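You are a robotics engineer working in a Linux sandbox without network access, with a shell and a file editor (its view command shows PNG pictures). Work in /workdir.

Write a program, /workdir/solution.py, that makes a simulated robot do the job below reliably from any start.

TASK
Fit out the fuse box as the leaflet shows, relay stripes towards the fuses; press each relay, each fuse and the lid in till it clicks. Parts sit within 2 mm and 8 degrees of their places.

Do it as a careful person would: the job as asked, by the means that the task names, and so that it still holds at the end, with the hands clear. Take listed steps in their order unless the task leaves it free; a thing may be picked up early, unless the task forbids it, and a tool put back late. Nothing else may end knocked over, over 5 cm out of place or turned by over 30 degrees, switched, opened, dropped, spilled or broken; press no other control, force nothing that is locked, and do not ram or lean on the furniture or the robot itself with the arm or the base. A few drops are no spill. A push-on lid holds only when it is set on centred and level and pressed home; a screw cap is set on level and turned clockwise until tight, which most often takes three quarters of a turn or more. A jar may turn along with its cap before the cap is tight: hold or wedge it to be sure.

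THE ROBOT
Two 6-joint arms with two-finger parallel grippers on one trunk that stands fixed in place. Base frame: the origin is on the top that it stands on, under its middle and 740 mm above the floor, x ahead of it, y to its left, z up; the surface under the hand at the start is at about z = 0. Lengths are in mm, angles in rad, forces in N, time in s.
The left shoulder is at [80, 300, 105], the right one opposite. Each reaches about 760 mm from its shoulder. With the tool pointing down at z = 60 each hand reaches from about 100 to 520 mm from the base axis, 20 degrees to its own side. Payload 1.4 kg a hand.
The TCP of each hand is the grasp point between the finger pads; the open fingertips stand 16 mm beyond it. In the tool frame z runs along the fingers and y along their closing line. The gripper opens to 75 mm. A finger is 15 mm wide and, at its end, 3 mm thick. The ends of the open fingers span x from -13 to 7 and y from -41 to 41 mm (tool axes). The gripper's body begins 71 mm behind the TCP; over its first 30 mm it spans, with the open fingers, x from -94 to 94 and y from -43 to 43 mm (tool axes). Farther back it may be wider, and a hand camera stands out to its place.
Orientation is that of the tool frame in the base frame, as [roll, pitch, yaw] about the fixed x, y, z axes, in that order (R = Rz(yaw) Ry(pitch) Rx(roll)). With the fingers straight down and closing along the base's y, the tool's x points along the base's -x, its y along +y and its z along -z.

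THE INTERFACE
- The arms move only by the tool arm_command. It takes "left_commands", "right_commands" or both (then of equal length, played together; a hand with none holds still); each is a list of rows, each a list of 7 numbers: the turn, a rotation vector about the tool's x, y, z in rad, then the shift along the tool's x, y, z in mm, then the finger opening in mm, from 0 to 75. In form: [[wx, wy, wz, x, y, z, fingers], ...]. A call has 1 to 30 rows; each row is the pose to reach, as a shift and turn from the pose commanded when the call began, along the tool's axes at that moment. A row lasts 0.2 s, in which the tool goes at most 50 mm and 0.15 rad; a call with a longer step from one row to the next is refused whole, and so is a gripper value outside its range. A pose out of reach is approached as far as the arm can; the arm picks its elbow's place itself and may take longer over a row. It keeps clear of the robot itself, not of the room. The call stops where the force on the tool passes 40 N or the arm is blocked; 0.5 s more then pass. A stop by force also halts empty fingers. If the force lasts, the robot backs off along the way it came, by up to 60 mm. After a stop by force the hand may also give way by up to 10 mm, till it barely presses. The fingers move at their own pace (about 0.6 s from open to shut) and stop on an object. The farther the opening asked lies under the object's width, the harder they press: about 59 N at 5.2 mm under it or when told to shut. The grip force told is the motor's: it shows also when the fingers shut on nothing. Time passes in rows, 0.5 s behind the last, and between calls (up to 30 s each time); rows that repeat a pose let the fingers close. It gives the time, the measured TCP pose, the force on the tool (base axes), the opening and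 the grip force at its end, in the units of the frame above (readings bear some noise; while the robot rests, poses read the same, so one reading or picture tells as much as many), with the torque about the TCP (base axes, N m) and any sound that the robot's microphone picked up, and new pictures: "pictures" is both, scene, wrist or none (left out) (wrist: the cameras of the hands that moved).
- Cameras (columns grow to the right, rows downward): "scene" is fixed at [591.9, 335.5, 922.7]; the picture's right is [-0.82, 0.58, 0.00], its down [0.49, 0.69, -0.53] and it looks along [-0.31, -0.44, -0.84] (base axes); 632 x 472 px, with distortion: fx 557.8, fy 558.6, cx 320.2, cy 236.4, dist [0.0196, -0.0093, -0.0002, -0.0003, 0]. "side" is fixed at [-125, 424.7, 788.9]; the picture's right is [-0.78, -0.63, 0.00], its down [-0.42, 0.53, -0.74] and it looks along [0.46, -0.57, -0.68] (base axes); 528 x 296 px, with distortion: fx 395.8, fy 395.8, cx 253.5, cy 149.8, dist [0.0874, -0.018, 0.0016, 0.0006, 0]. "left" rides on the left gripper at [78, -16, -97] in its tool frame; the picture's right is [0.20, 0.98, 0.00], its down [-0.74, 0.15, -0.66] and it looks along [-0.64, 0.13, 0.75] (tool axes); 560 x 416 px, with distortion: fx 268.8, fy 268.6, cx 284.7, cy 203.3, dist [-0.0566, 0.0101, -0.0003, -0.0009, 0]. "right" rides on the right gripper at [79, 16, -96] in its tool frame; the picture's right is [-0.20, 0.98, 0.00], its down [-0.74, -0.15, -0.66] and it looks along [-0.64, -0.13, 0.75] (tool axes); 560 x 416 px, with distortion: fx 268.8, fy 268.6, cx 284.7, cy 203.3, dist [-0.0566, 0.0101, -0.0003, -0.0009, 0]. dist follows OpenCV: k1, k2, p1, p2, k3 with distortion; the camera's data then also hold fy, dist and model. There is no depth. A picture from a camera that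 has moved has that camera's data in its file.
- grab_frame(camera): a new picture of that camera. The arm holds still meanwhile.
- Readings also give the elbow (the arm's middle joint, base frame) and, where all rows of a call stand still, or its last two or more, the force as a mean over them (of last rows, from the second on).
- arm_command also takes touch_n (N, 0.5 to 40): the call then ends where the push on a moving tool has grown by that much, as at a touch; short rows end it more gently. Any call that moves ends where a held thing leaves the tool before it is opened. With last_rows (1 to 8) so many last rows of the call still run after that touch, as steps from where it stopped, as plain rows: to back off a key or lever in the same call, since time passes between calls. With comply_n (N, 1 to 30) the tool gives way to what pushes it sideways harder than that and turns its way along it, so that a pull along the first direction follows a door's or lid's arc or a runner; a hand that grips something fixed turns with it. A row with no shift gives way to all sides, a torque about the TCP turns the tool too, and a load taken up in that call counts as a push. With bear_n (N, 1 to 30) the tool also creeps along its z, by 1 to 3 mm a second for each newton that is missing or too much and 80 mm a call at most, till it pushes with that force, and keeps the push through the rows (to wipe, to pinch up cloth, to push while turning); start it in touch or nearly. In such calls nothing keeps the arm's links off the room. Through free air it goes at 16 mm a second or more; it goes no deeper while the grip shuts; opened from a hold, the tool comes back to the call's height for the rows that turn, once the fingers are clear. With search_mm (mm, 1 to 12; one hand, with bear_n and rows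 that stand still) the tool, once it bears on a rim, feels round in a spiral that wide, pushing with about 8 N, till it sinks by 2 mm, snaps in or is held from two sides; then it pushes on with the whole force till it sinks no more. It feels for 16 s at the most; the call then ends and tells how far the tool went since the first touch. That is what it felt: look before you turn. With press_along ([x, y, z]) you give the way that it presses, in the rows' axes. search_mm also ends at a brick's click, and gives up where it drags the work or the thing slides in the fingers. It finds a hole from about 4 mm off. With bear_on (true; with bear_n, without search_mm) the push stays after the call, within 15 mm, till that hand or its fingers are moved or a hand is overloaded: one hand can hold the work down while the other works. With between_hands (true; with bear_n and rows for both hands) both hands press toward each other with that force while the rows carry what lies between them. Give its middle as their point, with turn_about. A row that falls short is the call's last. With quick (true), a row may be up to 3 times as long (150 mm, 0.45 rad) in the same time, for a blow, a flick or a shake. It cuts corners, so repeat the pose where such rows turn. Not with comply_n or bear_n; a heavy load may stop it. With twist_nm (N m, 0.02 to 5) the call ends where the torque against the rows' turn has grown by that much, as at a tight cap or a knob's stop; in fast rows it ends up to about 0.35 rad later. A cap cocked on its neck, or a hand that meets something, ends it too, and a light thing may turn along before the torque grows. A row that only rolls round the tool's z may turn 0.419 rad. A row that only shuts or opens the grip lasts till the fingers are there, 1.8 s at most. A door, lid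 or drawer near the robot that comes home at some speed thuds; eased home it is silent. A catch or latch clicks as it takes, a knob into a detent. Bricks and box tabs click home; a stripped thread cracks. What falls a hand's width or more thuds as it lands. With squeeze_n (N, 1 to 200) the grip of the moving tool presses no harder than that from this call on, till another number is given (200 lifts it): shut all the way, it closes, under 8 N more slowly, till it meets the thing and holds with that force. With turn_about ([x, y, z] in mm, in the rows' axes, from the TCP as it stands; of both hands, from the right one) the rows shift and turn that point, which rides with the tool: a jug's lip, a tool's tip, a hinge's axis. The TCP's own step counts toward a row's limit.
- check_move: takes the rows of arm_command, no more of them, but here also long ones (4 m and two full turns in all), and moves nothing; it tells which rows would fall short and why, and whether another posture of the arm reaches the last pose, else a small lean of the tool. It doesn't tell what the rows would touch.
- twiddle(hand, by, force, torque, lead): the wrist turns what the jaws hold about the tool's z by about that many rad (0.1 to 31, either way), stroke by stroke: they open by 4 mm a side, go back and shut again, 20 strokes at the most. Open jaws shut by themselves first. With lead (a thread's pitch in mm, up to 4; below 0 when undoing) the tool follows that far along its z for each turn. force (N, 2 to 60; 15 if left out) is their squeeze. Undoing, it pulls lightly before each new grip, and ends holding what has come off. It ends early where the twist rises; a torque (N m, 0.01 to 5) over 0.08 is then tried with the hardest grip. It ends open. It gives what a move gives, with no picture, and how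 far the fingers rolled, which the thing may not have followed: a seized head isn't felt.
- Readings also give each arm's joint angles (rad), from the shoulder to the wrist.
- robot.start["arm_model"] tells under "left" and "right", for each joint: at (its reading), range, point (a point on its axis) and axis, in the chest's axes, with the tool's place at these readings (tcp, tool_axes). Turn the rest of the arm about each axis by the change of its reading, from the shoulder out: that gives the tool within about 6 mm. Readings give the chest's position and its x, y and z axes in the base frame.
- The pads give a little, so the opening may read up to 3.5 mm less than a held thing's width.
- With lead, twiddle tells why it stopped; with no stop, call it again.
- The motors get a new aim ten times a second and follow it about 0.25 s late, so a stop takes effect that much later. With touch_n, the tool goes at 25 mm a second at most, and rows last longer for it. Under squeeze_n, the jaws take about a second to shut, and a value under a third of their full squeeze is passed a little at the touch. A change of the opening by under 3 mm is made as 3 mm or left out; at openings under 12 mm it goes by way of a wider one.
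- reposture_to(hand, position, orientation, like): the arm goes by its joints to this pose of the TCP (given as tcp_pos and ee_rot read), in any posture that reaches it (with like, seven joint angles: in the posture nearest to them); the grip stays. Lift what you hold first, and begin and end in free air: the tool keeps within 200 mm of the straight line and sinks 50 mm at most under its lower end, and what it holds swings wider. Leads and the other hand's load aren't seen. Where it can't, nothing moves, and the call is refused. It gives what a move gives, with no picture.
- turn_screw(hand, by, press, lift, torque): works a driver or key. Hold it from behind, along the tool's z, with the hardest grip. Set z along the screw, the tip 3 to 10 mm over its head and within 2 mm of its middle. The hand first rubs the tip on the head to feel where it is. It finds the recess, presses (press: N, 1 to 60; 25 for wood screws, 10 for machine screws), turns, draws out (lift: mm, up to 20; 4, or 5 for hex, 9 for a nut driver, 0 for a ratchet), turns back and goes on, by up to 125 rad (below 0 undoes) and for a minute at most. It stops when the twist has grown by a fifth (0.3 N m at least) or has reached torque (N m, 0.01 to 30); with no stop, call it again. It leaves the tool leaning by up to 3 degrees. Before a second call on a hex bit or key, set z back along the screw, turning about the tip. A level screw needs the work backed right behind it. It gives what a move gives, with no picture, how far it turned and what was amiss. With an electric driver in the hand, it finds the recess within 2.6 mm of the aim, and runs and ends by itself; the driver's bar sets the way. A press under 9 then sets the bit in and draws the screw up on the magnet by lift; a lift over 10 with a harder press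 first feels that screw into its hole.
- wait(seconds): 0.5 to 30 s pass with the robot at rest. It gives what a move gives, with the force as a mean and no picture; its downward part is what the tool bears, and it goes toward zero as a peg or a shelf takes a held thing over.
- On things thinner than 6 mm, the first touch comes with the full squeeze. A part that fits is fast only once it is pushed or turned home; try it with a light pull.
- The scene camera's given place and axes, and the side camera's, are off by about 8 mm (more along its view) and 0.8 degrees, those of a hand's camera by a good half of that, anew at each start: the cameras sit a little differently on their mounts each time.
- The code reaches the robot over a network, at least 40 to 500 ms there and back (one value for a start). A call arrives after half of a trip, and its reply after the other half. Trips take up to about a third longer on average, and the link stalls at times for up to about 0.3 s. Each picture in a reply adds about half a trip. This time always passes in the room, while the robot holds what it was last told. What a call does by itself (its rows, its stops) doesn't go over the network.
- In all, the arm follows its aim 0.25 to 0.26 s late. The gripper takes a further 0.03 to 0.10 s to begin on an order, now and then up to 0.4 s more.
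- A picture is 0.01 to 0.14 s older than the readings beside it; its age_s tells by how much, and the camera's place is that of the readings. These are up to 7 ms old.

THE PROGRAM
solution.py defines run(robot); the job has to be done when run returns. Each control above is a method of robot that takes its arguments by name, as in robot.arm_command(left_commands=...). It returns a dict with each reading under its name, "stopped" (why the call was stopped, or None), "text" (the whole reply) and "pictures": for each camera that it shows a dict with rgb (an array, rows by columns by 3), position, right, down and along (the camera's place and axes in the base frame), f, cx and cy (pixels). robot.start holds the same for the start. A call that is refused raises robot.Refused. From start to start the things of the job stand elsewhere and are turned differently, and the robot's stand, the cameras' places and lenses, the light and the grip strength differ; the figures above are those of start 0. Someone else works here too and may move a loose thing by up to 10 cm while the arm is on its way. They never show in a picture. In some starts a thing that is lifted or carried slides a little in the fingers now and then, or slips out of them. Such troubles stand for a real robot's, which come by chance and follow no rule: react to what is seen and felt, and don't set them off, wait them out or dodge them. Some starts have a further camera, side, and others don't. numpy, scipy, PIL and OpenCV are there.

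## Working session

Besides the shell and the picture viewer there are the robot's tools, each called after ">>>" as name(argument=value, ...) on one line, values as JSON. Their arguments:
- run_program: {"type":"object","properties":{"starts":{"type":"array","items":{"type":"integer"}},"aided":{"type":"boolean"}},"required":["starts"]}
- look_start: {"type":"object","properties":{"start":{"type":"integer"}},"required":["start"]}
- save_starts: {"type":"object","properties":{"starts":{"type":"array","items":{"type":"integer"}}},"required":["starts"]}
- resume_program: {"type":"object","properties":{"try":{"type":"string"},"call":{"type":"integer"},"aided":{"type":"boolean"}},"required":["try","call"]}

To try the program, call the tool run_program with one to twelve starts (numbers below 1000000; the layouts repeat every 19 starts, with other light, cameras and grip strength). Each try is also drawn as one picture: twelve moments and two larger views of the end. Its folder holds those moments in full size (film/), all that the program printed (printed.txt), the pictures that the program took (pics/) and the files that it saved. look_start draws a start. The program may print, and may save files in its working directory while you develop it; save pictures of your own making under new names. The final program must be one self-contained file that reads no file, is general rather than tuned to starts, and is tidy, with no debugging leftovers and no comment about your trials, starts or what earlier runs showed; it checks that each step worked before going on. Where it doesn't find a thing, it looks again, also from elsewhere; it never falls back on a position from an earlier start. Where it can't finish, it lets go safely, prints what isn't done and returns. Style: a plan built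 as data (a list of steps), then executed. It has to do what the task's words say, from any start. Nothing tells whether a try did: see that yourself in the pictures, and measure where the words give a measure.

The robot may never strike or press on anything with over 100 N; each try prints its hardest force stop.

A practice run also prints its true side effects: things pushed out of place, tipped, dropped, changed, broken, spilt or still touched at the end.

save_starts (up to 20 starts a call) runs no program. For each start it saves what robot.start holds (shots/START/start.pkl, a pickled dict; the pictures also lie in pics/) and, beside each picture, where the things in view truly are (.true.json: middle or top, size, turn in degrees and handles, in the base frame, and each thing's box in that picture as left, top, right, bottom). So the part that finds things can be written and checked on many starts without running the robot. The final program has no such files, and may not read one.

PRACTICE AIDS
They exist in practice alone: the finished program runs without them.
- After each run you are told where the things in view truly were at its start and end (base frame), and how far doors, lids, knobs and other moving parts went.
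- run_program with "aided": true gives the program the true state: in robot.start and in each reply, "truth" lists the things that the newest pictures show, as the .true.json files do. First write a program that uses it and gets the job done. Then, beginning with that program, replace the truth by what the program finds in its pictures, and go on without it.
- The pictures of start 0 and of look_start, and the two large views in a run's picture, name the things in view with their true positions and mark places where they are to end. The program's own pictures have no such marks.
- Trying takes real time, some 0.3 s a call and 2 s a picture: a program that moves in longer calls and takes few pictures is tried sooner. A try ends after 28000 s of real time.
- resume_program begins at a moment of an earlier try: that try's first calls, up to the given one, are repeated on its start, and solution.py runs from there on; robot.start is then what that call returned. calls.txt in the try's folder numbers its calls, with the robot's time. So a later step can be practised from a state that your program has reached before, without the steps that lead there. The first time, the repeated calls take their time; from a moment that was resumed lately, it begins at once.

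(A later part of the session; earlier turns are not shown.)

```bash
cd /workdir; cat src/a_geo.py src/b_facts.py src/c_sight.py
```

```text
"""Fits out the fuse and relay box as its leaflet shows.

Both arms first calibrate themselves on the print of the box. Each part is then
laid flat, taken from above by the left hand, passed to the right hand, which
holds it from its head, and pressed into its socket. The lid goes on last.
Lengths are in mm, angles in rad unless a name says otherwise.
"""
import collections
import copy
import functools
import itertools
import math
import re

import cv2
import numpy as np
from scipy.optimize import least_squares
from scipy.sparse.csgraph import dijkstra
from scipy.spatial import ConvexHull
from scipy.spatial.transform import Rotation

rad = np.radians


# ------------------------------------------------------------------ frames

def turn(axis, angle):
    """Rotation(s) about the x (0), y (1) or z (2) axis, as 4x4 frames."""
    angle = np.asarray(angle, float)
    T = np.tile(np.eye(4), angle.shape + (1, 1))
    i, j = (axis + 1) % 3, (axis + 2) % 3
    T[..., i, i] = T[..., j, j] = np.cos(angle)
    T[..., j, i] = np.sin(angle)
    T[..., i, j] = -T[..., j, i]
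    return T


def shift(x=0.0, y=0.0, z=0.0):
    x, y, z = np.broadcast_arrays(x, y, z)
    T = np.tile(np.eye(4), x.shape + (1, 1))
    T[..., 0, 3], T[..., 1, 3], T[..., 2, 3] = x, y, z
    return T


def planar(x, y, yaw, z=0.0):
    return shift(x, y, z) @ turn(2, yaw)


def frame(six):
    """Frame from a rotation vector and a shift."""
    T = shift(*six[3:6])
    T[:3, :3] = cv2.Rodrigues(np.array(six[:3], float))[0]
    return T


def six(T):
    return np.r_[Rotation.from_matrix(T[:3, :3]).as_rotvec(), T[:3, 3]]


def inv(T):
    return np.linalg.inv(T)


def place(T, points):
    """Points (n, 3) as seen from outside the frame(s) T."""
    return np.asarray(points, float) @ np.swapaxes(T[..., :3, :3], -1, -2) + T[..., None, :3, 3]


def spot(T, point):
    return T[..., :3, :3] @ np.asarray(point, float) + T[..., :3, 3]


def yaw_of(T):
    return math.atan2(T[1, 0], T[0, 0])


def gap(A, B):
    """Distance and angle between two frames."""
    d = six(inv(A) @ B)
    return np.linalg.norm(d[3:]), np.linalg.norm(d[:3])


def blend(A, B, count):
    """Frames on the straight way from A (left out) to B."""
    w = six(inv(A) @ B)[:3]
    out = []
    for t in np.arange(1, count + 1) / count:
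        T = A @ frame(np.r_[w * t, 0, 0, 0])
        T[:3, 3] = A[:3, 3] + t * (B[:3, 3] - A[:3, 3])
        out.append(T)
    return np.array(out)


def grid(*axes):
    """All combinations of the given values, one array for each axis."""
    return [a.ravel() for a in np.meshgrid(*axes, indexing="ij")]


DOWN = turn(1, math.pi)  # tool pointing down, closing along y


# -------------------------------------------------------------- kinematics

UPPER, FORE, FORE_BEND, WRIST, HAND, CRANK = 264.0, 252.24, 0.2402, 74.0, 166.3, 44.0
JOINT_LOW = np.array([-2.583, -1.535, 0.5, -1.535, 0.035, -2.059])
JOINT_HIGH = np.array([3.019, 2.059, 3.0, 1.535, 3.106, 2.059])


def chain(side, q):
    """Shoulder, elbow, both wrist joints and the tool; side is -1 (left) or 1."""
    q = np.moveaxis(np.asarray(q, float), -1, 0)
    shoulder = planar(60, -300 * side, side * q[0], 105) @ shift(20)
    elbow = shoulder @ turn(1, q[1]) @ shift(z=UPPER)
    pitch = elbow @ turn(1, q[2] - FORE_BEND) @ shift(z=FORE)
    swing = pitch @ turn(1, q[3] + FORE_BEND - math.pi) @ shift(z=-WRIST)
    tool = swing @ turn(0, side * (math.pi / 2 - q[4])) @ turn(2, -side * q[5]) @ DOWN @ shift(CRANK, 0, HAND)
    return shoulder, elbow, pitch, swing, tool


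def forward(side, q):
    return chain(side, q)[-1]


def inverse(side, T):
    """Joint angles for the tool frame(s) T, NaN out of reach."""
    w = spot(T, [-CRANK, 0, -HAND]) - [60, -300 * side, 105]
    azimuth = np.arctan2(w[..., 1], w[..., 0])
    M = turn(2, -azimuth) @ T @ DOWN
    swing = -np.arcsin(np.clip(M[..., 1, 2], -1, 1))
    pitch = np.arctan2(M[..., 0, 2], M[..., 2, 2]) + math.pi
    roll = np.arctan2(M[..., 1, 0], M[..., 1, 1])
    r = np.hypot(w[..., 0], w[..., 1]) - 20 - WRIST * np.sin(pitch)
    z = w[..., 2] - WRIST * np.cos(pitch)
    c = (r * r + z * z - UPPER ** 2 - FORE ** 2) / (2 * UPPER * FORE)
    bend = np.arccos(np.where(abs(c) <= 1, c, np.nan))
    shoulder = np.arctan2(r, z) - np.arctan2(FORE * np.sin(bend), UPPER + FORE * c)
    elbow = bend + FORE_BEND
    return np.stack([side * azimuth, shoulder, elbow, pitch - shoulder - elbow,
                     math.pi / 2 - side * swing, -side * roll], -1)


def slack(q):
    """How far joint angles are from their nearest limit."""
    return np.nan_to_num(np.minimum(q - JOINT_LOW, JOINT_HIGH - q).min(-1), nan=-9.0)


# ------------------------------------------------------ the job and its things

FUSES = ("red", "yellow", "green", "blue", "yellow", "orange", "green", "red")  # from the red tab
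RELAYS = ("grey", "white", "grey", "teal")
KINDS = {**dict.fromkeys(FUSES, "fuse"), **dict.fromkeys(RELAYS, "relay"), "black": "lid"}  # by colour

# The box's frame lies in the middle of its top, x away from the red tab, y towards the relays.
BOX_HEIGHT = 50.0
SOCKETS = {"fuse": [shift((i - 3.5) * 31, -27) for i in range(8)],
           "relay": [shift((i - 1.5) * 62, 30) for i in range(4)],
           "lid": [planar(0, 0, math.pi / 2, 38)]}
OUTLINE = {"fuse": (5.95, 16.25), "relay": (15.7, 15.8)}  # half sizes of the printed frames

# A thing's frame lies under its body, z towards its head, a relay's stripe at -y; when it is
# seated, that is its socket's frame. The lid's body is its handle, which is black.
BODY = {"fuse": (8.6, 29.0, 22.0), "relay": (28.0, 28.0, 26.0), "lid": (14.0, 80.0, 14.0)}
PINS = {"fuse": 12.0, "relay": 11.0, "lid": 48.0}  # how far the thing reaches below its body
STROKE = {"fuse": 12.0, "relay": 11.0, "lid": 10.0}  # from the first touch to the seat
PLAYS = {"fuse": (0.5, 0.8), "relay": (0.55, 0.55), "lid": (1.2, 1.2)}  # how far off it still goes in
LID_TOP = 57.0  # while it waits on its board

HOLDER = (122.5, 95.0, 20.0)  # half sizes and height of the board that holds parts
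SLOTS = {"fuse": [(x, y, 13, 1.8) for x in (-92, -29.3) for y in (-67.5, -22.5, 22.5, 67.5)],
         "relay": [(x, y, 11, 10.3) for x in (32, 92) for y in (-31.7, 31.7)]}


class Trouble(Exception):
    """A step did not go as it should."""


# ---------------------------------------------------------------- pictures

WOOD = np.array([0.14, 0.32])  # redness and warmth of the table


class Picture:
    """A picture, its lens and the camera's frame in the room."""

    def __init__(self, data, pose=None):
        self.rgb = np.asarray(data["rgb"])
        self.focal = np.array([data["f"], data.get("fy", data["f"])])
        self.centre = np.array([data["cx"], data["cy"]])
        self.dist = np.array(data.get("dist", [0] * 5), float)
        if pose is None:
            u, _, v = np.linalg.svd(np.c_[data["right"], data["down"], data["along"]])
            pose = shift(*data["position"])
            pose[:3, :3] = u @ v
        self.pose = pose
        self.solids = []  # the robot's, in the camera's frame
        self.cast = np.zeros(2)

    def sees(self, points, thing=None):
        """Which points are in the picture and not behind the robot."""
        local = place(inv(self.pose) if thing is None else inv(self.pose) @ thing, points)
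        return (local[:, 2] > 30) & self.inside(self.project(local)) & ~shaded(local, self.solids)

    def free(self):
        """1 where the picture doesn't show the robot."""
        height, width = self.rgb.shape[:2]
        rows, columns = grid(np.arange(1.5, height, 4), np.arange(1.5, width, 4))
        far = 2000 * self.rays(np.c_[columns, rows]) @ self.pose[:3, :3]
        mask = (~shaded(far, self.solids)).reshape(len(np.unique(rows)), -1).astype(np.float32)
        mask = cv2.resize(cv2.erode(mask, np.ones((3, 3))), (width, height), interpolation=cv2.INTER_NEAREST)
        mask[[0, -1]] = mask[:, [0, -1]] = 0
        return mask

    def raw_tones(self):
        """Redness, warmth and lightness of each pixel, all logarithmic."""
        mix = np.float32([[1, 0.5, 1 / 3], [-1, 0.5, 1 / 3], [0, -1, 1 / 3]])
        return np.log(blur(self.rgb.astype(np.float32), 0.7) + 12) @ mix

    def wood(self):
        """The tones of the table in this picture."""
        tones = self.raw_tones[::3, ::3][self.free[::3, ::3] > 0]
        wooden = (abs(tones - [0.22, 0.45, 5]) < [0.22, 0.35, 1.1]).all(1)
        return np.median(tones[wooden], 0) if wooden.sum() > 200 else np.array([*WOOD + self.cast, 4.8])

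    def tones(self):
        """The tones without the camera's cast, lightness counted from the table's."""
        return self.raw_tones - np.float32([*self.cast, self.wood[2]])

    def project(self, local):
        """Pixels of points that are given in the camera's frame."""
        depth = np.maximum(local[..., 2], 1.0)
        x, y = local[..., 0] / depth, local[..., 1] / depth
        r = np.minimum(x * x + y * y, 3)
        k1, k2, p1, p2, k3 = self.dist
        g = 1 + r * (k1 + r * (k2 + r * k3))
        bent = np.stack([x * g + 2 * p1 * x * y + p2 * (r + 2 * x * x),
                         y * g + p1 * (r + 2 * y * y) + 2 * p2 * x * y], -1)
        return bent * self.focal + self.centre

    def pixels(self, points, thing=None):
        """Pixels of points of the room, or of a thing with the given frame."""
        seen = inv(self.pose)
        return self.project(place(seen if thing is None else seen @ thing, points))

    def rays(self, pixels):
        lens = np.array([[self.focal[0], 0, self.centre[0]], [0, self.focal[1], self.centre[1]], [0, 0, 1]])
        flat = cv2.undistortPoints(np.array(pixels, float).reshape(-1, 1, 2), lens, self.dist).reshape(-1, 2)
        return np.c_[flat, np.ones(len(flat))] @ self.pose[:3, :3].T

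    def at_height(self, pixels, z):
        rays = self.rays(pixels)
        return self.pose[:3, 3] + rays * (z - self.pose[2, 3]) / np.minimum(rays[:, 2:], -1e-3)

    def inside(self, pixels, rim=3):
        size = np.array(self.rgb.shape[1::-1])
        return ((pixels > rim) & (pixels < size - 1 - rim)).all(-1)

    def flatten(self, image, plane, half, step):
        """The image as it lies on the xy plane of a frame: rows along y, columns along x."""
        x, y = np.meshgrid(*(np.arange(step / 2 - h, h, step) for h in half))
        return sample(image, self.pixels(np.stack([x, y, 0 * x], -1).reshape(-1, 3), plane).reshape(*x.shape, 2))

    def across(self, thing, points, ways):
        """Pixels of points on a thing's lines, and the lines' normals in the picture."""
        at = self.pixels(points, thing)
        along = self.pixels(points + 0.3 * ways, thing) - at
        along /= np.linalg.norm(along, axis=-1, keepdims=True) + 1e-9
        return at, np.stack([along[..., 1], -along[..., 0]], -1)


def solid(points):
    """The planes that enclose the points, as rows of an outward normal and an offset."""
    return np.unique(ConvexHull(points).equations.round(5), axis=0)


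def shaded(points, solids):
    """Which points a solid hides from the origin."""
    out = np.zeros(len(points), bool)
    for planes in solids:
        slopes = points @ planes[:, :3].T + 1e-9
        cuts = -planes[:, 3] / slopes
        out |= np.where(slopes < 0, cuts, 0).max(1, initial=0) < np.where(slopes > 0, cuts, 1).min(1, initial=1)
    return out


def sample(image, pixels, how=cv2.INTER_LINEAR):
    pixels = np.clip(pixels, -1e4, 1e4).astype(np.float32)
    return cv2.remap(image, pixels[..., 0], pixels[..., 1], how, borderMode=cv2.BORDER_REPLICATE)


def blur(image, sigma):
    return cv2.GaussianBlur(image, (0, 0), sigma)


def profiles(image, at, normals, reach):
    """Values across lines, four to the pixel, out to `reach` pixels on both sides."""
    steps = np.arange(-reach, reach + 0.01, 0.25)
    return sample(image, at[:, None] + normals[:, None] * steps[:, None], cv2.INTER_CUBIC)


def peaks(response):
    """Offset from the middle, in pixels, and height of the peak of each profile."""
    rows = np.arange(len(response))
    k = np.clip(response.argmax(1), 2, response.shape[1] - 3)
    a, b, c = (response[rows, k + d] for d in (-2, 0, 2))
    fine = np.clip((a - c) / np.minimum(a - 2 * b + c, -1e-6), -2, 2)
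    return (k + fine - (response.shape[1] - 1) / 2) / 4, b


def edge_loss(count):
    """A loss that forgives strays among the first `count` misses only."""
    def loss(z):
        rho = np.array([z, np.ones_like(z), np.zeros_like(z)])
        grown = 1 + z[:count]
        rho[:, :count] = np.log(grown), 1 / grown, -1 / grown ** 2
        return rho
    return loss


# --------------------------------------------------------- the print of the box

def print_lines():
    points, ways = [], []
    for kind, (a, b) in OUTLINE.items():
        for socket in SOCKETS[kind]:
            lines = [((s * a, t * (b - 2.5), 0), (0, 1, 0)) for s in (-1, 1) for t in np.linspace(-1, 1, 12)]
            lines += [((t * (a - 2.5), b, 0), (1, 0, 0)) for t in np.linspace(-1, 1, round(a * 0.75))]
            points += [spot(socket, point) for point, _ in lines]
            ways += [way for _, way in lines]
    return np.array(points), np.array(ways, float)


def drawing(half, step, shapes):
    """Rectangles (x, y, half width, half height, value), laid out as Picture.flatten does."""
    image = np.zeros((round(half[1] * 8), round(half[0] * 8)), np.float32)
    for x, y, a, b, value in shapes:
        rows, columns = ([round(4 * (c + h + s * r)) for s in (-1, 1)]
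                         for c, h, r in ((y, half[1], b), (x, half[0], a)))
        image[slice(*rows), slice(*columns)] = value
    return cv2.resize(image, None, fx=0.25 / step, fy=0.25 / step, interpolation=cv2.INTER_AREA)


def print_shapes():
    shapes = []
    for kind, (a, b) in OUTLINE.items():
        for socket in SOCKETS[kind]:
            x, y = socket[:2, 3]
            shapes += [(x, y, a + 0.6, b + 0.6, 1), (x, y, a - 0.6, b - 0.6, 0)]
            shapes.append((x, y - 21, 5, 3, 0.5) if kind == "fuse" else (x, y - 18.7, 11, 1.2, 1))
    return shapes


PRINT_POINTS, PRINT_WAYS = print_lines()
PRINT_HALF = np.array([128, 56])


def track_print(picture, box, usable, reaches=(3, 1.5, 1.5), spread=(1, 1, 1, 99, 99, 99)):
    """Fits the box's frame to the white lines; gives it, the lines' count and their weight."""
    grey, x = blur(picture.rgb.astype(np.float32).mean(2), 0.6), np.zeros(6)
    for reach in reaches:
        at, normals = picture.across(box @ frame(x), PRINT_POINTS, PRINT_WAYS)
        cut = profiles(grey, at, normals, reach + 2)
        _, heights = peaks(cut[:, 8:-8] - np.maximum(cut[:, :-16], cut[:, 16:]))
        found = usable & picture.inside(at) & (heights > 10)
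        if found.sum() < 30:
            return box, 0, None
        offsets, _ = peaks(2 * cut[:, 8:-8] - cut[:, :-16] - cut[:, 16:])
        points, normals, goal = PRINT_POINTS[found], normals[found], (at + normals * offsets[:, None])[found]
        fit = least_squares(lambda x: np.r_[((picture.pixels(points, box @ frame(x)) - goal) * normals).sum(1), 0.6 * x / spread],
                            x, loss=edge_loss(len(goal)), f_scale=reach / 5, x_scale=[0.01] * 3 + [1] * 3, max_nfev=15)
        x = fit.x
    return box @ frame(x), int((abs(fit.fun[:-6]) < 0.5).sum()), fit.jac.T @ fit.jac / 0.5 ** 2


def seek_print(picture, box, usable, play):
    """As track_print, for a box that may be `play` mm from where it is thought to be."""
    light = np.log(picture.rgb.astype(np.float32).min(2) + 25)
    pattern = drawing(PRINT_HALF, 1, print_shapes())
    pattern = blur(pattern, 1.5) - blur(pattern, 4)
    matches = []
    for yaw, z in zip(*grid(rad(np.arange(-play // 8, play // 8 + 1) * 1.5), np.arange(-(play // 16), play // 16 + 1) * 9)):
        plane = box @ planar(0, 0, yaw, z)
        flat = picture.flatten(light, plane, PRINT_HALF + play, 1)
        score = cv2.matchTemplate(np.clip(blur(flat, 1) - blur(flat, 3), -0.1, 0.15), pattern, cv2.TM_CCORR)
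        _, best, _, (x, y) = cv2.minMaxLoc(score)
        matches.append((best, plane @ shift(x - play, y - play)))
    matches.sort(key=lambda match: -match[0])
    fits = [track_print(picture, plane, usable, (5, 3, 1.5)) for _, plane in matches[:4]]
    box = max(fits, key=lambda fit: fit[1])[0]
    slips = [x for x in (0, -31, 31, -62, 62) if abs(x) < 1.5 * play]
    return max((track_print(picture, box @ shift(x), usable) for x in slips), key=lambda fit: fit[1])


# ------------------------------------------------- the hand in its own camera

MOUNTS = {"left": frame([*rad([-34.35, -27.97, 74.71]), 78.1, -16.2, -96.25]),
          "right": frame([*rad([-29.5, -36.25, 96.8]), 78.1, 16.2, -96.25])}
TIP = 16.0  # the fingertips' distance beyond the TCP
PAD = np.array([-0.5, 0, TIP - 4])  # where the fingers hold, on the tool


def finger_lines(opening):
    """Points on the outline of both fingers as the hand's camera sees them, and its direction."""
    corners = [(-37, 1.4, -18), (-20.2, 0.1, 0), (-6, 0, TIP), (5, 0, TIP), (5, 2.8, TIP), (5, 7.63, -10.8), (5, 16.55, -32)]
    spans = [(0.05, 0.95, 6), (0.05, 0.85, 6), (0.3, 0.7, 3), (0.35, 0.65, 4), (0.12, 0.85, 8), (0.15, 1, 8)]
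    points, ways = [], []
    for side in (-1, 1):
        line = (np.array(corners) + [0, opening / 2, 0]) * [1, side, 1]
        for a, b, span in zip(line, line[1:], spans):
            points += [a + (b - a) * t for t in np.linspace(*span)]
            ways += [side * (b - a) / np.linalg.norm(b - a)] * span[2]
    return np.array(points), np.array(ways)


def fit_mount(pictures, mount, opening):
    """The camera's true frame on the tool, from the outline of the fingers; also the share that fits."""
    points, ways = finger_lines(opening)
    warm = blur(np.median([p.rgb.astype(np.float32) @ np.float32([1, 0.3, -0.3]) for p in pictures], 0), 0.6)
    view = copy.copy(pictures[0])
    view.pose = mount
    _, normals = view.across(None, points, ways)
    slips = np.stack(grid(np.arange(-11, 11.1, 0.75), np.arange(-11, 11.1, 0.75), np.arange(-14, 14.1, 2)), -1)
    at = view.project(place(inv(mount), points) - slips[:, None])
    soft = blur(warm, 1.2)
    rise = sample(soft, at + normals) - sample(soft, at - normals)
    x = np.r_[0, 0, 0, slips[np.clip(rise, 0, 16).sum(1).argmax()]]
    spread = np.array([0.005, 0.005, 0.005, 3, 3, 5])
    for reach in (4, 2, 1.5):
        view.pose = mount @ frame(x)
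        at, normals = view.across(None, points, ways)
        cut = profiles(warm, at, normals, reach + 1.5)
        offsets, heights = peaks(cut[:, 8:] - cut[:, :-8])
        goal = at + normals * offsets[:, None]

        def misses(x):
            seen = view.project(place(inv(mount @ frame(x)), points))
            return np.r_[((seen - goal) * normals).sum(1) * (heights > 8), 0.15 * x / spread]

        fit = least_squares(misses, x, loss="soft_l1", f_scale=reach / 6, x_scale="jac")
        x = fit.x
    return mount @ frame(x), np.mean((abs(fit.fun[:-6]) < 0.4) & (heights > 8))
```

```bash
cd /workdir; cat src/c_thing.py
```

```text
# ------------------------------------------------------- the parts in a picture

HUES = {"red": (29, 0.6), "orange": (67, 0.7), "yellow": (85, 0.7), "green": (169, 0.35), "teal": (210, 0.35), "blue": (236, 0.5)}
SHADES = {"black": (-9, -0.45), "grey": (-1.0, 0.35), "white": (0.1, 9), "metal": (-9, 9)}


def ramp(x, start, end):
    return np.clip((x - start) / (end - start), 0, 1)


def likeness(tones, colour):
    """How much tones look like a colour, from 0 to 1."""
    red, warm, light = np.moveaxis(tones, -1, 0)
    depth = np.hypot(red, warm)
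    if colour in SHADES:
        low, high = SHADES[colour]
        plain = ramp(0.4 * red + 0.92 * warm, 0.24, 0.1) * ramp(depth, 0.45, 0.3)
        return plain * ramp(light, low - 0.15, low + 0.15) * ramp(light, high + 0.15, high - 0.15)
    hue, least = HUES[colour]
    off = abs((np.degrees(np.arctan2(warm, red)) - hue + 180) % 360 - 180)
    width = 9 if colour in ("orange", "yellow") else 14
    return ramp(off, 1.3 * width, 0.7 * width) * ramp(depth, 0.75 * least, 1.25 * least)


class Cuboid:
    """Points on the twelve edges of a body that stands on its frame's xy plane."""

    def __init__(self, size, rounding):
        self.half, self.rounding = np.array(size) / 2, rounding
        self.middle = np.array([0, 0, self.half[2]])
        signs, ways, places = [], [], []
        for axis, a, b in itertools.product(range(3), (-1, 1), (-1, 1)):
            for t in np.linspace(-1, 1, 2 + min(int(size[axis] / 4), 10)) * (self.half[axis] - 2):
                signs.append(np.roll([0, a, b], axis))
                ways.append(np.eye(3)[axis])
                places.append(ways[-1] * t)
        self.signs, self.ways = np.array(signs), np.array(ways)
        self.points = self.middle + self.signs * (self.half - rounding) + places

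    def outline(self, picture, frames):
        """For each frame: the edges' pixels, their outward normals, and their share in the outline."""
        seen = inv(picture.pose) @ frames
        eyes = inv(seen)[..., None, :3, 3] - self.middle
        facing = (self.signs * eyes > self.half - self.rounding).sum(-1)
        local = place(seen, self.points)
        at = picture.project(local)
        along = picture.project(place(seen, self.points + self.ways)) - at
        lengths = np.linalg.norm(along, axis=-1) + 1e-9
        normals = along[..., ::-1] * [1, -1] / lengths[..., None]
        normals *= np.sign(((at - picture.project(place(seen, [self.middle]))) * normals).sum(-1))[..., None]
        scale = picture.focal[0] / np.maximum(local[..., 2], 30)
        return at + normals * (self.rounding * scale)[..., None], normals, (facing == 1) * np.minimum(lengths / scale, 1)


SHAPES = {"fuse": Cuboid(BODY["fuse"], 0.3), "relay": Cuboid(BODY["relay"], 1.0), "lid": Cuboid(BODY["lid"], 0.5)}


def outline_scores(picture, kind, colour, frames, shown=None):
    """How well a body's outline fits the picture at each of the frames, from 0 to 1."""
    at, normals, shares = SHAPES[kind].outline(picture, frames)
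    shares = shares * (sample(picture.free, at) if shown is None else shown)
    inner, outer = (sample(picture.tones, at + step * normals) for step in (-2, 2))
    contrast = ramp(np.linalg.norm((inner - outer) * np.float32([1, 1, 0.6]), axis=-1), 0.03, 0.3)
    fits = likeness(inner, colour) * contrast * (1 - (0.3 if colour in SHADES else 0.8) * likeness(outer, colour))
    return (fits * shares).sum(-1) / np.maximum(shares.sum(-1), 12)


def fit_outline(picture, kind, colour, T, spread, reaches=(2.5, 1.5), axes=np.eye(4)):
    """Moves the frame T onto the body's outline, by about `spread` along `axes`; also gives the share that fits."""
    shape, x, spread = SHAPES[kind], np.zeros(7), np.r_[spread, 0.3]  # the last: pixels by which blur widens it
    image = blur(picture.rgb.astype(np.float32), 0.5)

    def moved(x):
        return T @ axes @ frame(x) @ inv(axes)

    for reach in reaches:
        at, normals, shares = shape.outline(picture, moved(x))
        used = (shares > 0.15) & picture.sees(shape.points + 0.5 * shape.signs * [1, 0, 1], moved(x))
        if used.sum() < 8:
            return T, 0.0
        at, normals, shares = at[used], normals[used], shares[used]
        cut = profiles(image, at, normals, reach + 1.25)
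        offsets, heights = peaks(np.linalg.norm(cut[:, 6:] - cut[:, :-6], axis=-1))
        goal = at + normals * offsets[:, None]
        own = likeness(sample(picture.tones, (goal - 2.5 * normals)[None])[0], colour)
        weights = ramp(heights, 4, 14) * ramp(own, 0.05, 0.4) * (abs(offsets) < reach + 0.25)

        def misses(x):
            seen = shape.outline(picture, moved(x))[0][used]
            return np.r_[(((seen - goal) * normals).sum(1) + x[6]) * weights * np.sqrt(shares), 0.6 * x / spread]

        fit = least_squares(misses, x, loss=edge_loss(len(goal)), f_scale=reach / 3, x_scale=spread, max_nfev=10)
        x = fit.x
    return moved(x), np.average(weights * (abs(fit.fun[:-7]) < 0.8), weights=shares)


def rests(kind):
    """The ways in which a part can rest, as frames from the point of the surface under its body."""
    thick, _, tall = BODY[kind]
    return {"flat": shift(tall / 2, 0, thick / 2) @ turn(1, -math.pi / 2), "sunk": np.eye(4),
            "upright": shift(z=PINS[kind]), "inverted": shift(z=tall) @ turn(1, math.pi)}


def tones_at(picture, kind, T, points):
    """The tones at points of a part; NaN where they are hidden."""
    shape, seen = SHAPES[kind], inv(picture.pose) @ T
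    body = solid(place(seen, shape.middle + (shape.half - 0.3) * np.stack(grid(*[[-1, 1]] * 3), -1)))
    shown = picture.sees(points, T) & ~shaded(place(seen, points), [body])
    return np.where(shown[:, None], sample(picture.tones, picture.pixels(points, T)[None])[0], np.nan)


def pin_score(picture, kind, T):
    """How clearly the pins show where the frame puts them, from 0 to 1."""
    x, own, beside = (0, [-8.25, -8.25, 8.25, 8.25], [-15, -1, 1, 15]) if kind == "fuse" else (6, [-6, -2, 2, 6], [-15, -16, 16, 15])
    on, off = (tones_at(picture, kind, T, np.stack(grid([x], y, [-4, -6, -8, -10]), -1)) for y in (own, beside))
    metal = likeness(on, "metal")
    marks = metal * (1 - likeness(off, "metal") + ramp(np.linalg.norm(on - off, axis=1), 0.05, 0.35)) / 2
    return np.nansum(marks) / max(np.isfinite(marks).sum(), 6)


def stripe_scores(picture, T):
    """How much darker than the rest the head of a relay is at the stripe's place, for each quarter turn."""
    points = np.stack(grid(np.linspace(-6, 6, 5), [-10.3, -9.5, -8.7], [BODY["relay"][2]]), -1)
    lights = np.array([tones_at(picture, "relay", T @ turn(2, k * math.pi / 2), points)[:, 2] for k in range(4)])
    counts = np.isfinite(lights).sum(1)
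    means = np.where(counts >= 6, np.nansum(lights, 1) / np.maximum(counts, 1), np.nan)
    if np.isfinite(means).sum() < 3:
        return np.zeros(4)
    return np.nan_to_num([np.nanmin(np.delete(means, k)) - means[k] for k in range(4)])


def locate(picture, kind, colour, near, poses, reach=6):
    """The frame of a part that rests in one of the poses near a point of a surface, and how well it fits."""
    steps, found = np.arange(-reach, reach + 0.1, 1.5), []
    turns = 4 if kind == "relay" else 2
    x, y, yaw = grid(steps, steps, rad(np.arange(0, 360 / turns, 6)))
    grounds = planar(near[0] + x, near[1] + y, yaw, near[2])
    for pose in poses:
        rest = rests(kind)[pose]
        ground = grounds[outline_scores(picture, kind, colour, grounds @ rest).argmax()]
        for k in range(turns if pose == "flat" else 1):
            T = ground @ turn(2, k * 2 * math.pi / turns) @ rest
            mark = pin_score(picture, kind, T) if pose == "flat" else 0.3 * (kind != "relay")
            if kind == "relay":
                stripes = stripe_scores(picture, T)
                mark = max(mark, 0.8 * ramp(stripes.max(), 0.05, 0.3))
                T = T @ turn(2, stripes.argmax() * math.pi / 2 * (pose != "flat"))
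            score = outline_scores(picture, kind, colour, T[None])[0] + 0.5 * mark - 0.12 * (pose in ("upright", "inverted"))
            found.append((score, mark, T))
    _, mark, T = max(found, key=lambda each: each[0])
    T, share = fit_resting(picture, kind, colour, T)
    return T, share * ramp(mark, 0, 0.2)


def fit_resting(picture, kind, colour, T):
    """As fit_outline, for a thing that can only slide and turn on its surface."""
    upward = abs(T[2, :3]) > 0.7
    return fit_outline(picture, kind, colour, T, np.r_[np.where(upward, 0.1, 1e-4), np.where(upward, 1, 4)], axes=shift(*SHAPES[kind].middle))


def in_shade(colour):
    """What can be told of a colour in the shade of a hand."""
    return "metal" if colour in ("grey", "white") else colour


def locate_held(picture, thing, tool, play):
    """The frame of a thing between the pads of a tool, on that tool, and how well it fits."""
    kind, colour = thing.kind, in_shade(thing.colour)
    pads, shape = tool @ shift(*PAD), SHAPES[kind]
    start = tool @ thing.T
    x, z, pitch = grid(*[np.linspace(-play, play, 1 + 2 * math.ceil(play / 1.2))] * 2, rad(np.arange(-play, play + 0.1) * 2.5))
    frames = pads @ shift(x, 0, z) @ turn(1, pitch) @ inv(pads) @ start
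    shown = picture.sees(shape.points + 0.5 * shape.signs * [1, 0, 1], start)
    scores = outline_scores(picture, kind, colour, frames, shown) - 0.004 * np.hypot(x, z) - 0.15 * abs(pitch)
    fits = [fit_outline(picture, kind, colour, T, np.r_[rad([0.7, 1.5, 0.7]), 1.5, 0.5, 1.5], axes=inv(T) @ pads)
            for T in (start, frames[scores.argmax()])]
    T, share = fits[1] if fits[1][1] > fits[0][1] + 0.12 else fits[0]
    return inv(tool) @ T, share


def locate_offered(picture, thing, T):
    """The frame of a thing that the other hand holds near the frame T, and how well it fits."""
    shape, colour = SHAPES[thing.kind], in_shade(thing.colour)
    slips = np.stack(grid(*[np.arange(-6, 6.1, 1)] * 2, [0]), -1) @ picture.pose[:3, :3].T
    frames = shift(*slips.T) @ T
    shown = picture.sees(shape.points + 0.5 * shape.signs, T)
    scores = outline_scores(picture, thing.kind, colour, frames, shown) - 0.015 * np.linalg.norm(slips, axis=1)
    return fit_outline(picture, thing.kind, colour, frames[scores.argmax()], np.r_[rad([1.5] * 3), [1.5] * 3],
                       axes=shift(*shape.middle))
```

```bash
cd /workdir; cat src/d_arm.py src/e_room.py
```

```text
# -------------------------------------------------------------------- an arm

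SAG = rad([0.055, 0.04, 0.39, 0.3])  # of joints 2 to 5, for each unit of their load
PLAY = rad(0.11)  # of the first joint, to either side
# An arm's errors: joint offsets, the tool's turn and shift on the wrist, sag, the base's tilt and shift.
ERROR_SPREAD = np.r_[rad([0.5, 0.35, 0.6, 2.5, 2.5, 2.5, 0.3, 0.3, 0.3]), [0.4, 0.4, 0.6],
                     rad([0.015, 0.05, 0.06, 0.15, 0.2, 0.2]), [1.0] * 3]
REST = np.array([0, 0.45, 1.33, 1.4, math.pi / 2, 0])  # the posture in which the TCP reads true
STIFFNESS = 1000 * np.array([80, 80, 80, 10, 10, 10])  # of the joints, in N mm for a rad
TREMOR = rad([0.2, 0.2, 0.2, 0.3, 0.3, 0.3])  # a to and fro that frees the joints from their friction
OPEN = 75.0


def bend(q, lag, errors):
    """How far the joints truly are from their readings: offsets, sag under load and play."""
    pitch = q[..., 1:4].sum(-1)
    wrist = np.sin(pitch) * (0.9 + 0.7 * np.sin(q[..., 4]))
    elbow = 5 * np.sin(q[..., 1] + q[..., 2] - FORE_BEND) + wrist
    loads = np.stack([8 * np.sin(q[..., 1]) + elbow, elbow, wrist, -np.cos(q[..., 4]) * np.cos(pitch)], -1)
    out = np.zeros_like(q) + errors[:6]
    out[..., 0] += lag
    out[..., 1:5] += loads * (SAG + errors[12:16])
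    return out


def fittings(side, errors):
    """The true frames of an arm's base and of its tool, each from where it should be."""
    base, tool = frame([*errors[16:18] + rad([-0.17 * side, -0.85]), 0, 0, 0, 0]), frame(errors[6:12]) @ shift(0.7, 0, -1.1)
    drift = (base @ forward(side, REST + bend(REST, 0, errors)) @ frame(errors[6:12]) - forward(side, REST))[:3, 3]
    return shift(*errors[18:] - drift) @ base, tool


class Arm:
    """An arm's state and error model. Frames are true ones, joint angles are as read."""

    def __init__(self, name):
        self.name, self.side = name, {"left": -1, "right": 1}[name]
        self.set_errors(np.zeros(len(ERROR_SPREAD)))
        self.mount = MOUNTS[name]
        self.q, self.lag = None, 0.0
        self.aim = None  # the pose last commanded, where it is known
        self.jaws = OPEN  # the opening asked for
        self.load = None  # what it carries
        self.casts = []  # the colour cast of its camera's pictures
        self.barred = []  # joint angles that the robot won't take

    def set_errors(self, errors):
        self.errors = errors
        self.base, self.flange = fittings(self.side, errors)

    def read(self, reply):
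        self.reading = shift(*reply[self.name + "_tcp_pos"])
        self.reading[:3, :3] = Rotation.from_euler("xyz", reply[self.name + "_ee_rot"]).as_matrix()
        q = inverse(self.side, self.reading)
        self.passed([q if np.isfinite(q).all() else np.delete(reply[self.name + "_joint angles"], 2)])
        self.opening = reply[self.name + "_opening"]
        self.force = np.array(reply[self.name + "_wrist_force"])

    def passed(self, path):
        for q in path:
            if self.q is not None:
                self.lag = np.clip(self.lag - (q[0] - self.q[0]), -PLAY, PLAY)
            self.q = q

    def links(self, q):
        *links, tool = chain(self.side, q + bend(q, self.lag, self.errors))
        return [self.base @ T for T in (*links, tool @ self.flange)]

    @property
    def tool(self):
        return self.links(self.q)[-1]

    def joints(self, T):
        """The readings at which the tool is truly at the frame(s) T."""
        true = inverse(self.side, inv(self.base) @ T @ inv(self.flange))
        lag = np.clip(self.lag - (true[..., 0] - self.errors[0] - self.lag - self.q[0]), -PLAY, PLAY)
        return true - bend(true - bend(true, lag, self.errors), lag, self.errors)

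    def slack(self, T):
        q = self.joints(T)
        return np.minimum(slack(q), slack(q + self.errors[:6]) + 0.03)

    def pressing(self, T, point, force):
        """The joint angles to ask for, so that the tool stays at T while a point of it bears down with a force."""
        q = self.joints(T)
        levers = (spot(forward(self.side, q + 1e-4 * np.eye(6)), point) - spot(forward(self.side, q), point)) / 1e-4
        return q - force * levers[:, 2] / STIFFNESS

    def rows(self, path):
        """Rows for arm_command that lead through the given joint angles."""
        rows = [np.zeros(6)]
        for step in inv(self.reading if self.aim is None else self.aim) @ forward(self.side, path):
            row = six(step)
            if np.linalg.norm(row[:3] - rows[-1][:3]) > math.pi:  # past half a turn
                row[:3] *= 1 - 2 * math.pi / np.linalg.norm(row[:3])
            rows.append(row)
        return [[*row.tolist(), float(self.jaws)] for row in rows[1:]]


def calibrate(arms, boxes, views):
    """Fits the arms' errors and the places the box has had to all views of its print."""
    count = 2 * len(ERROR_SPREAD)
    groups = [(k, arm, [view for view in views if view["arm"] == arm.name]) for k, arm in enumerate(arms)]
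    groups = [(k, arm, {key: np.array([view[key] for view in own]) for key in own[0]}) for k, arm, own in groups if own]

    def unpack(x):
        moves = x[count:].reshape(-1, 3) * [30, 30, 0.2]
        return x[:count].reshape(2, -1) * ERROR_SPREAD, np.array(boxes) @ planar(*moves.T)

    def misses(x):
        errors, places = unpack(x)
        out = [x * 0.7]
        for k, arm, own in groups:
            base, flange = fittings(arm.side, errors[k])
            tools = base @ forward(arm.side, own["q"] + bend(own["q"], own["lag"], errors[k])) @ flange
            miss = inv(tools @ arm.mount @ own["seen"]) @ places[own["place"]]
            miss = np.c_[Rotation.from_matrix(miss[:, :3, :3]).as_rotvec(), miss[:, :3, 3]]
            out.append((own["weight"] @ miss[..., None]).ravel())
        return np.concatenate(out)

    start = np.r_[np.ravel([arm.errors / ERROR_SPREAD for arm in arms]), np.zeros(3 * len(boxes))]
    errors, places = unpack(least_squares(misses, start, loss="soft_l1", f_scale=2, max_nfev=12).x)
    for arm, own in zip(arms, errors):
        arm.set_errors(own)
    return list(places)


def view_weight(tool, box, sharpness):
    """Whitens a view's miss, in the box's frame: the picture's own blur plus the arm's scatter."""
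    T = inv(box) @ tool
    carry = np.kron(np.eye(2), T[:3, :3])
    carry[3:, :3] = np.cross(T[:3, 3], T[:3, :3].T).T
    scatter = carry @ np.diag(np.r_[rad([0.15] * 3), [0.4] * 3] ** 2) @ carry.T
    return np.linalg.cholesky(inv(inv(sharpness + 1e-3 * np.eye(6)) + scatter)).T


# ------------------------------------------------------------ keeping clear

def finger_balls():
    """One finger as balls (x, y, z, radius), y counted from its pad."""
    balls = []
    for z in (14.6, 12, 9, 6, 2, -2, -7, -12, -18, -25, -33, -42, -52):
        radius = np.interp(-z, [-16, 10.8, 32, 52], [1.4, 3.8, 8.3, 12])
        back = np.interp(-z, [-16, 0, 18, 52], [-6, -20.2, -37, -92])
        xs = np.linspace(back + radius, 5 - radius, 2 + int((5 - back) / (1.3 * radius + 2.5)))
        balls += [(x, radius, z, radius) for x in xs]
    return np.array(balls)


FINGER_BALLS = finger_balls()
HAND_BALLS = np.array(
    [(x, y, -80, 19) for x in (-88, -64, -38, -12) for y in (-32, -11, 11, 32)]
    + [(-44, 0, z, 34) for z in (-115, -140, -165)]
    + [(x, 0, z, 24) for x, z in ((0, -125), (25, -135), (52, -135))]
    + [(84, y, z, 24) for y in (-12, 12) for z in (-106, -126)], float)
LINK_BALLS = [np.array(balls, float) for balls in (
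    [(0, 0, z, 48) for z in (-60, -10)] + [(0, 0, z, 42) for z in np.linspace(40, UPPER, 6)],
    [(-x, 0, z, 40) for x, z in zip((35, 45, 35, 25, 10), np.linspace(45, FORE - 10, 5))],
    [(0, 0, -z, 38) for z in (0, 37, WRIST)])]


def hand_balls(opening):
    finger = FINGER_BALLS + [0, opening / 2, 0, 0]
    return np.vstack([finger, finger * [1, -1, 1, 1], HAND_BALLS])


def block(T, low, high):
    """A cuboid between two corners, given in the frame T, as its middle's frame and its half sizes."""
    low, high = np.array(low, float), np.array(high, float)
    return T @ shift(*(low + high) / 2), (high - low) / 2


def block_balls(blocks, radius):
    """Balls that fill the given blocks."""
    balls = []
    for T, half in blocks:
        r = min(radius, half.min())
        axes = (np.linspace(r - h, h - r, 1 + math.ceil((h - r) / max(r, 2))) for h in half)
        points = place(T, np.stack(grid(*axes), -1))
        balls.append(np.c_[points, np.full(len(points), r)])
    return np.vstack(balls)


def distance(points, radii, blocks):
    """For each set of balls (..., n, 3), the least distance to any block."""
    least = np.full(points.shape[:-2], 999.0)
    points = points.astype(np.float32)
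    for T, half in blocks:
        out = abs((points - T[:3, 3].astype(np.float32)) @ T[:3, :3].astype(np.float32)) - half.astype(np.float32)
        x, y, z = np.moveaxis(out, -1, 0)
        inner = np.minimum(np.maximum(np.maximum(x, y), z), 0)
        outer = np.sqrt(np.maximum(x, 0) ** 2 + np.maximum(y, 0) ** 2 + np.maximum(z, 0) ** 2)
        least = np.minimum(least, (inner + outer - radii).min(-1))
    return least


def apart(points, radii, others, other_radii):
    """For each set of balls (..., n, 3), the least distance to the other balls (m, 3)."""
    squares = (points ** 2).sum(-1)[..., None] - 2 * points @ others.T + (others ** 2).sum(-1)
    return ((np.sqrt(np.maximum(squares, 0)) - other_radii).min(-1) - radii).min(-1)


def hidden(eye, points, middles, radii):
    """Which points the balls hide from the eye."""
    ways = points - eye
    lengths = np.linalg.norm(ways, axis=-1, keepdims=True)
    along = (ways / lengths) @ (middles - eye).T
    aside = ((middles - eye) ** 2).sum(-1) - along ** 2
    return ((aside < radii ** 2) & (along > 30) & (along < lengths)).any(-1)


def arm_balls(arm, q, fingers=True):
    """Middles and radii of the balls of an arm and its load at the joint angles q; the first two are its base."""
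    shoulder, elbow, pitch, _, tool = arm.links(np.asarray(q))
    hand = hand_balls(max(arm.jaws, arm.opening))
    if not fingers:
        hand = hand[hand[:, 2] < -30]
    elif arm.load is not None:
        hand = np.vstack([hand, arm.load.balls()])
    sets = list(zip((shoulder, elbow, pitch, tool), LINK_BALLS + [hand]))
    points = np.concatenate([place(T, balls[:, :3]) for T, balls in sets], -2)
    points[..., :2, :] = [(60, -300 * arm.side, 30), (60, -300 * arm.side, 85)]
    return points, np.concatenate([balls[:, 3] for _, balls in sets])


ROOM = np.eye(4)
ROBOT = [block(ROOM, [-250, -25, 0], [25, 25, 900]), block(ROOM, [-48, -48, 0], [48, 48, 70]),  # the mast
         block(ROOM, [24, -401, 0], [96, -199, 15]), block(ROOM, [24, 199, 0], [96, 401, 15])]  # the arms' plates
PEDESTALS = np.array([(60, y, z) for y in (-300, 300) for z in (30, 90)], float)
JOINT_WEIGHTS = np.array([1, 1, 1, 0.6, 0.5, 0.3])  # how much each joint moves the hand


def body_room(points, radii):
    """How far the hand, among an arm's balls, stays from the robot's fixed parts and from its upper arm."""
    hand, radii = points[..., 16:, :], radii[16:]
    upper = np.linalg.norm(hand[..., None, :] - points[..., None, 3:7, :], axis=-1).min(-1) - 38 - radii
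    return np.min([distance(hand, radii, ROBOT), apart(hand, radii, PEDESTALS, 52), upper.min(-1)], 0)


def barred_room(arm, q):
    """Roughly how many mm joint angles stay from those that the robot won't take."""
    ways = (np.asarray(q)[..., None, :] - np.reshape(arm.barred, (-1, 6))) * JOINT_WEIGHTS
    return 150 * np.linalg.norm(ways, axis=-1).min(-1, initial=9) - 15


def arm_corners(arm, own):
    """Sets of corners of the solids that make up an arm; from its `own` camera the wrist is out of sight."""
    shoulder, elbow, pitch, _, tool = arm.links(arm.q)
    ribs = [np.stack(grid([back, 5], [0, thick], [z]), -1)
            for back, thick, z in ((-6, 2.8, TIP), (-30.5, 7.7, -10.8), (-75, 31, -62), (-75, 31, -70))]
    sets = [(tool, (np.vstack(piece) + [0, arm.opening / 2, 0]) * [1, side, 1])
            for piece in (ribs[:2], ribs[1:]) for side in (-1, 1)]
    boxes = [(tool, [-100, 5], [-48, 48], [-100, -64]), (shoulder, [-75, 40], [-55, 55], [-105, 50]),
             (shoulder, [-45, 45], [-50, 50], [0, UPPER + 45]), (elbow, [-90, 40], [-45, 45], [0, FORE - 40])]
    if not own:
        boxes += [(pitch, [-45, 45], [-45, 45], [-WRIST - 45, 45]), (tool, [-85, 112], [-40, 40], [-190, -80])]
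    return [place(T, points) for T, points in sets + [(T, np.stack(grid(*spans), -1)) for T, *spans in boxes]]


def route(start, goal, room_at, margin, seed):
    """Joint angles from start to goal between which the straight ways keep `margin` mm clear."""
    random = np.random.default_rng(seed)
    weights, ends = JOINT_WEIGHTS, np.array([start, goal])
    tight = room_at(ends) - 2

    def clear(a, b):
        way = np.linspace(a, b, 3 + int(abs((b - a) * weights).max() / 0.035))
        near = np.linalg.norm((way[:, None] - ends) * weights, axis=-1)
        return (room_at(way) >= np.minimum(margin, (tight + 60 * near).min(1))).all()

    if clear(start, goal):
        return [start, goal]
    for spread in (0.25, 0.45, 0.8):
        nodes = start + (goal - start) * np.clip(random.uniform(-0.4, 1.4, (160, 1)), 0, 1)
        nodes += random.normal(size=nodes.shape) * spread * random.uniform(0.3, 1, (len(nodes), 1))
        nodes = np.clip(nodes, JOINT_LOW + [0.2, 0.2, 0.15, 0.15, 0.3, 0.1], JOINT_HIGH - [0.2, 0.2, 0.2, 0.15, 0.3, 0.1])
        nodes = np.vstack([ends, nodes[room_at(nodes) > margin + 5][:70]])
        costs = np.linalg.norm((nodes[:, None] - nodes) * weights, axis=-1) + 0.15
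        costs[0, 1] = costs[1, 0] = 0
        passed = set()
        for _ in range(150):
            lengths, before = dijkstra(costs, indices=1, return_predecessors=True)
            if np.isinf(lengths[0]):
                break
            way = [0]
            while way[-1] != 1:
                way.append(before[way[-1]])
            for a, b in zip(way, way[1:]):
                if (a, b) not in passed and not clear(nodes[a], nodes[b]):
                    costs[a, b] = costs[b, a] = 0
                    break
                passed.add((a, b))
            else:
                return list(nodes[way])
    raise Trouble("no free way")
```

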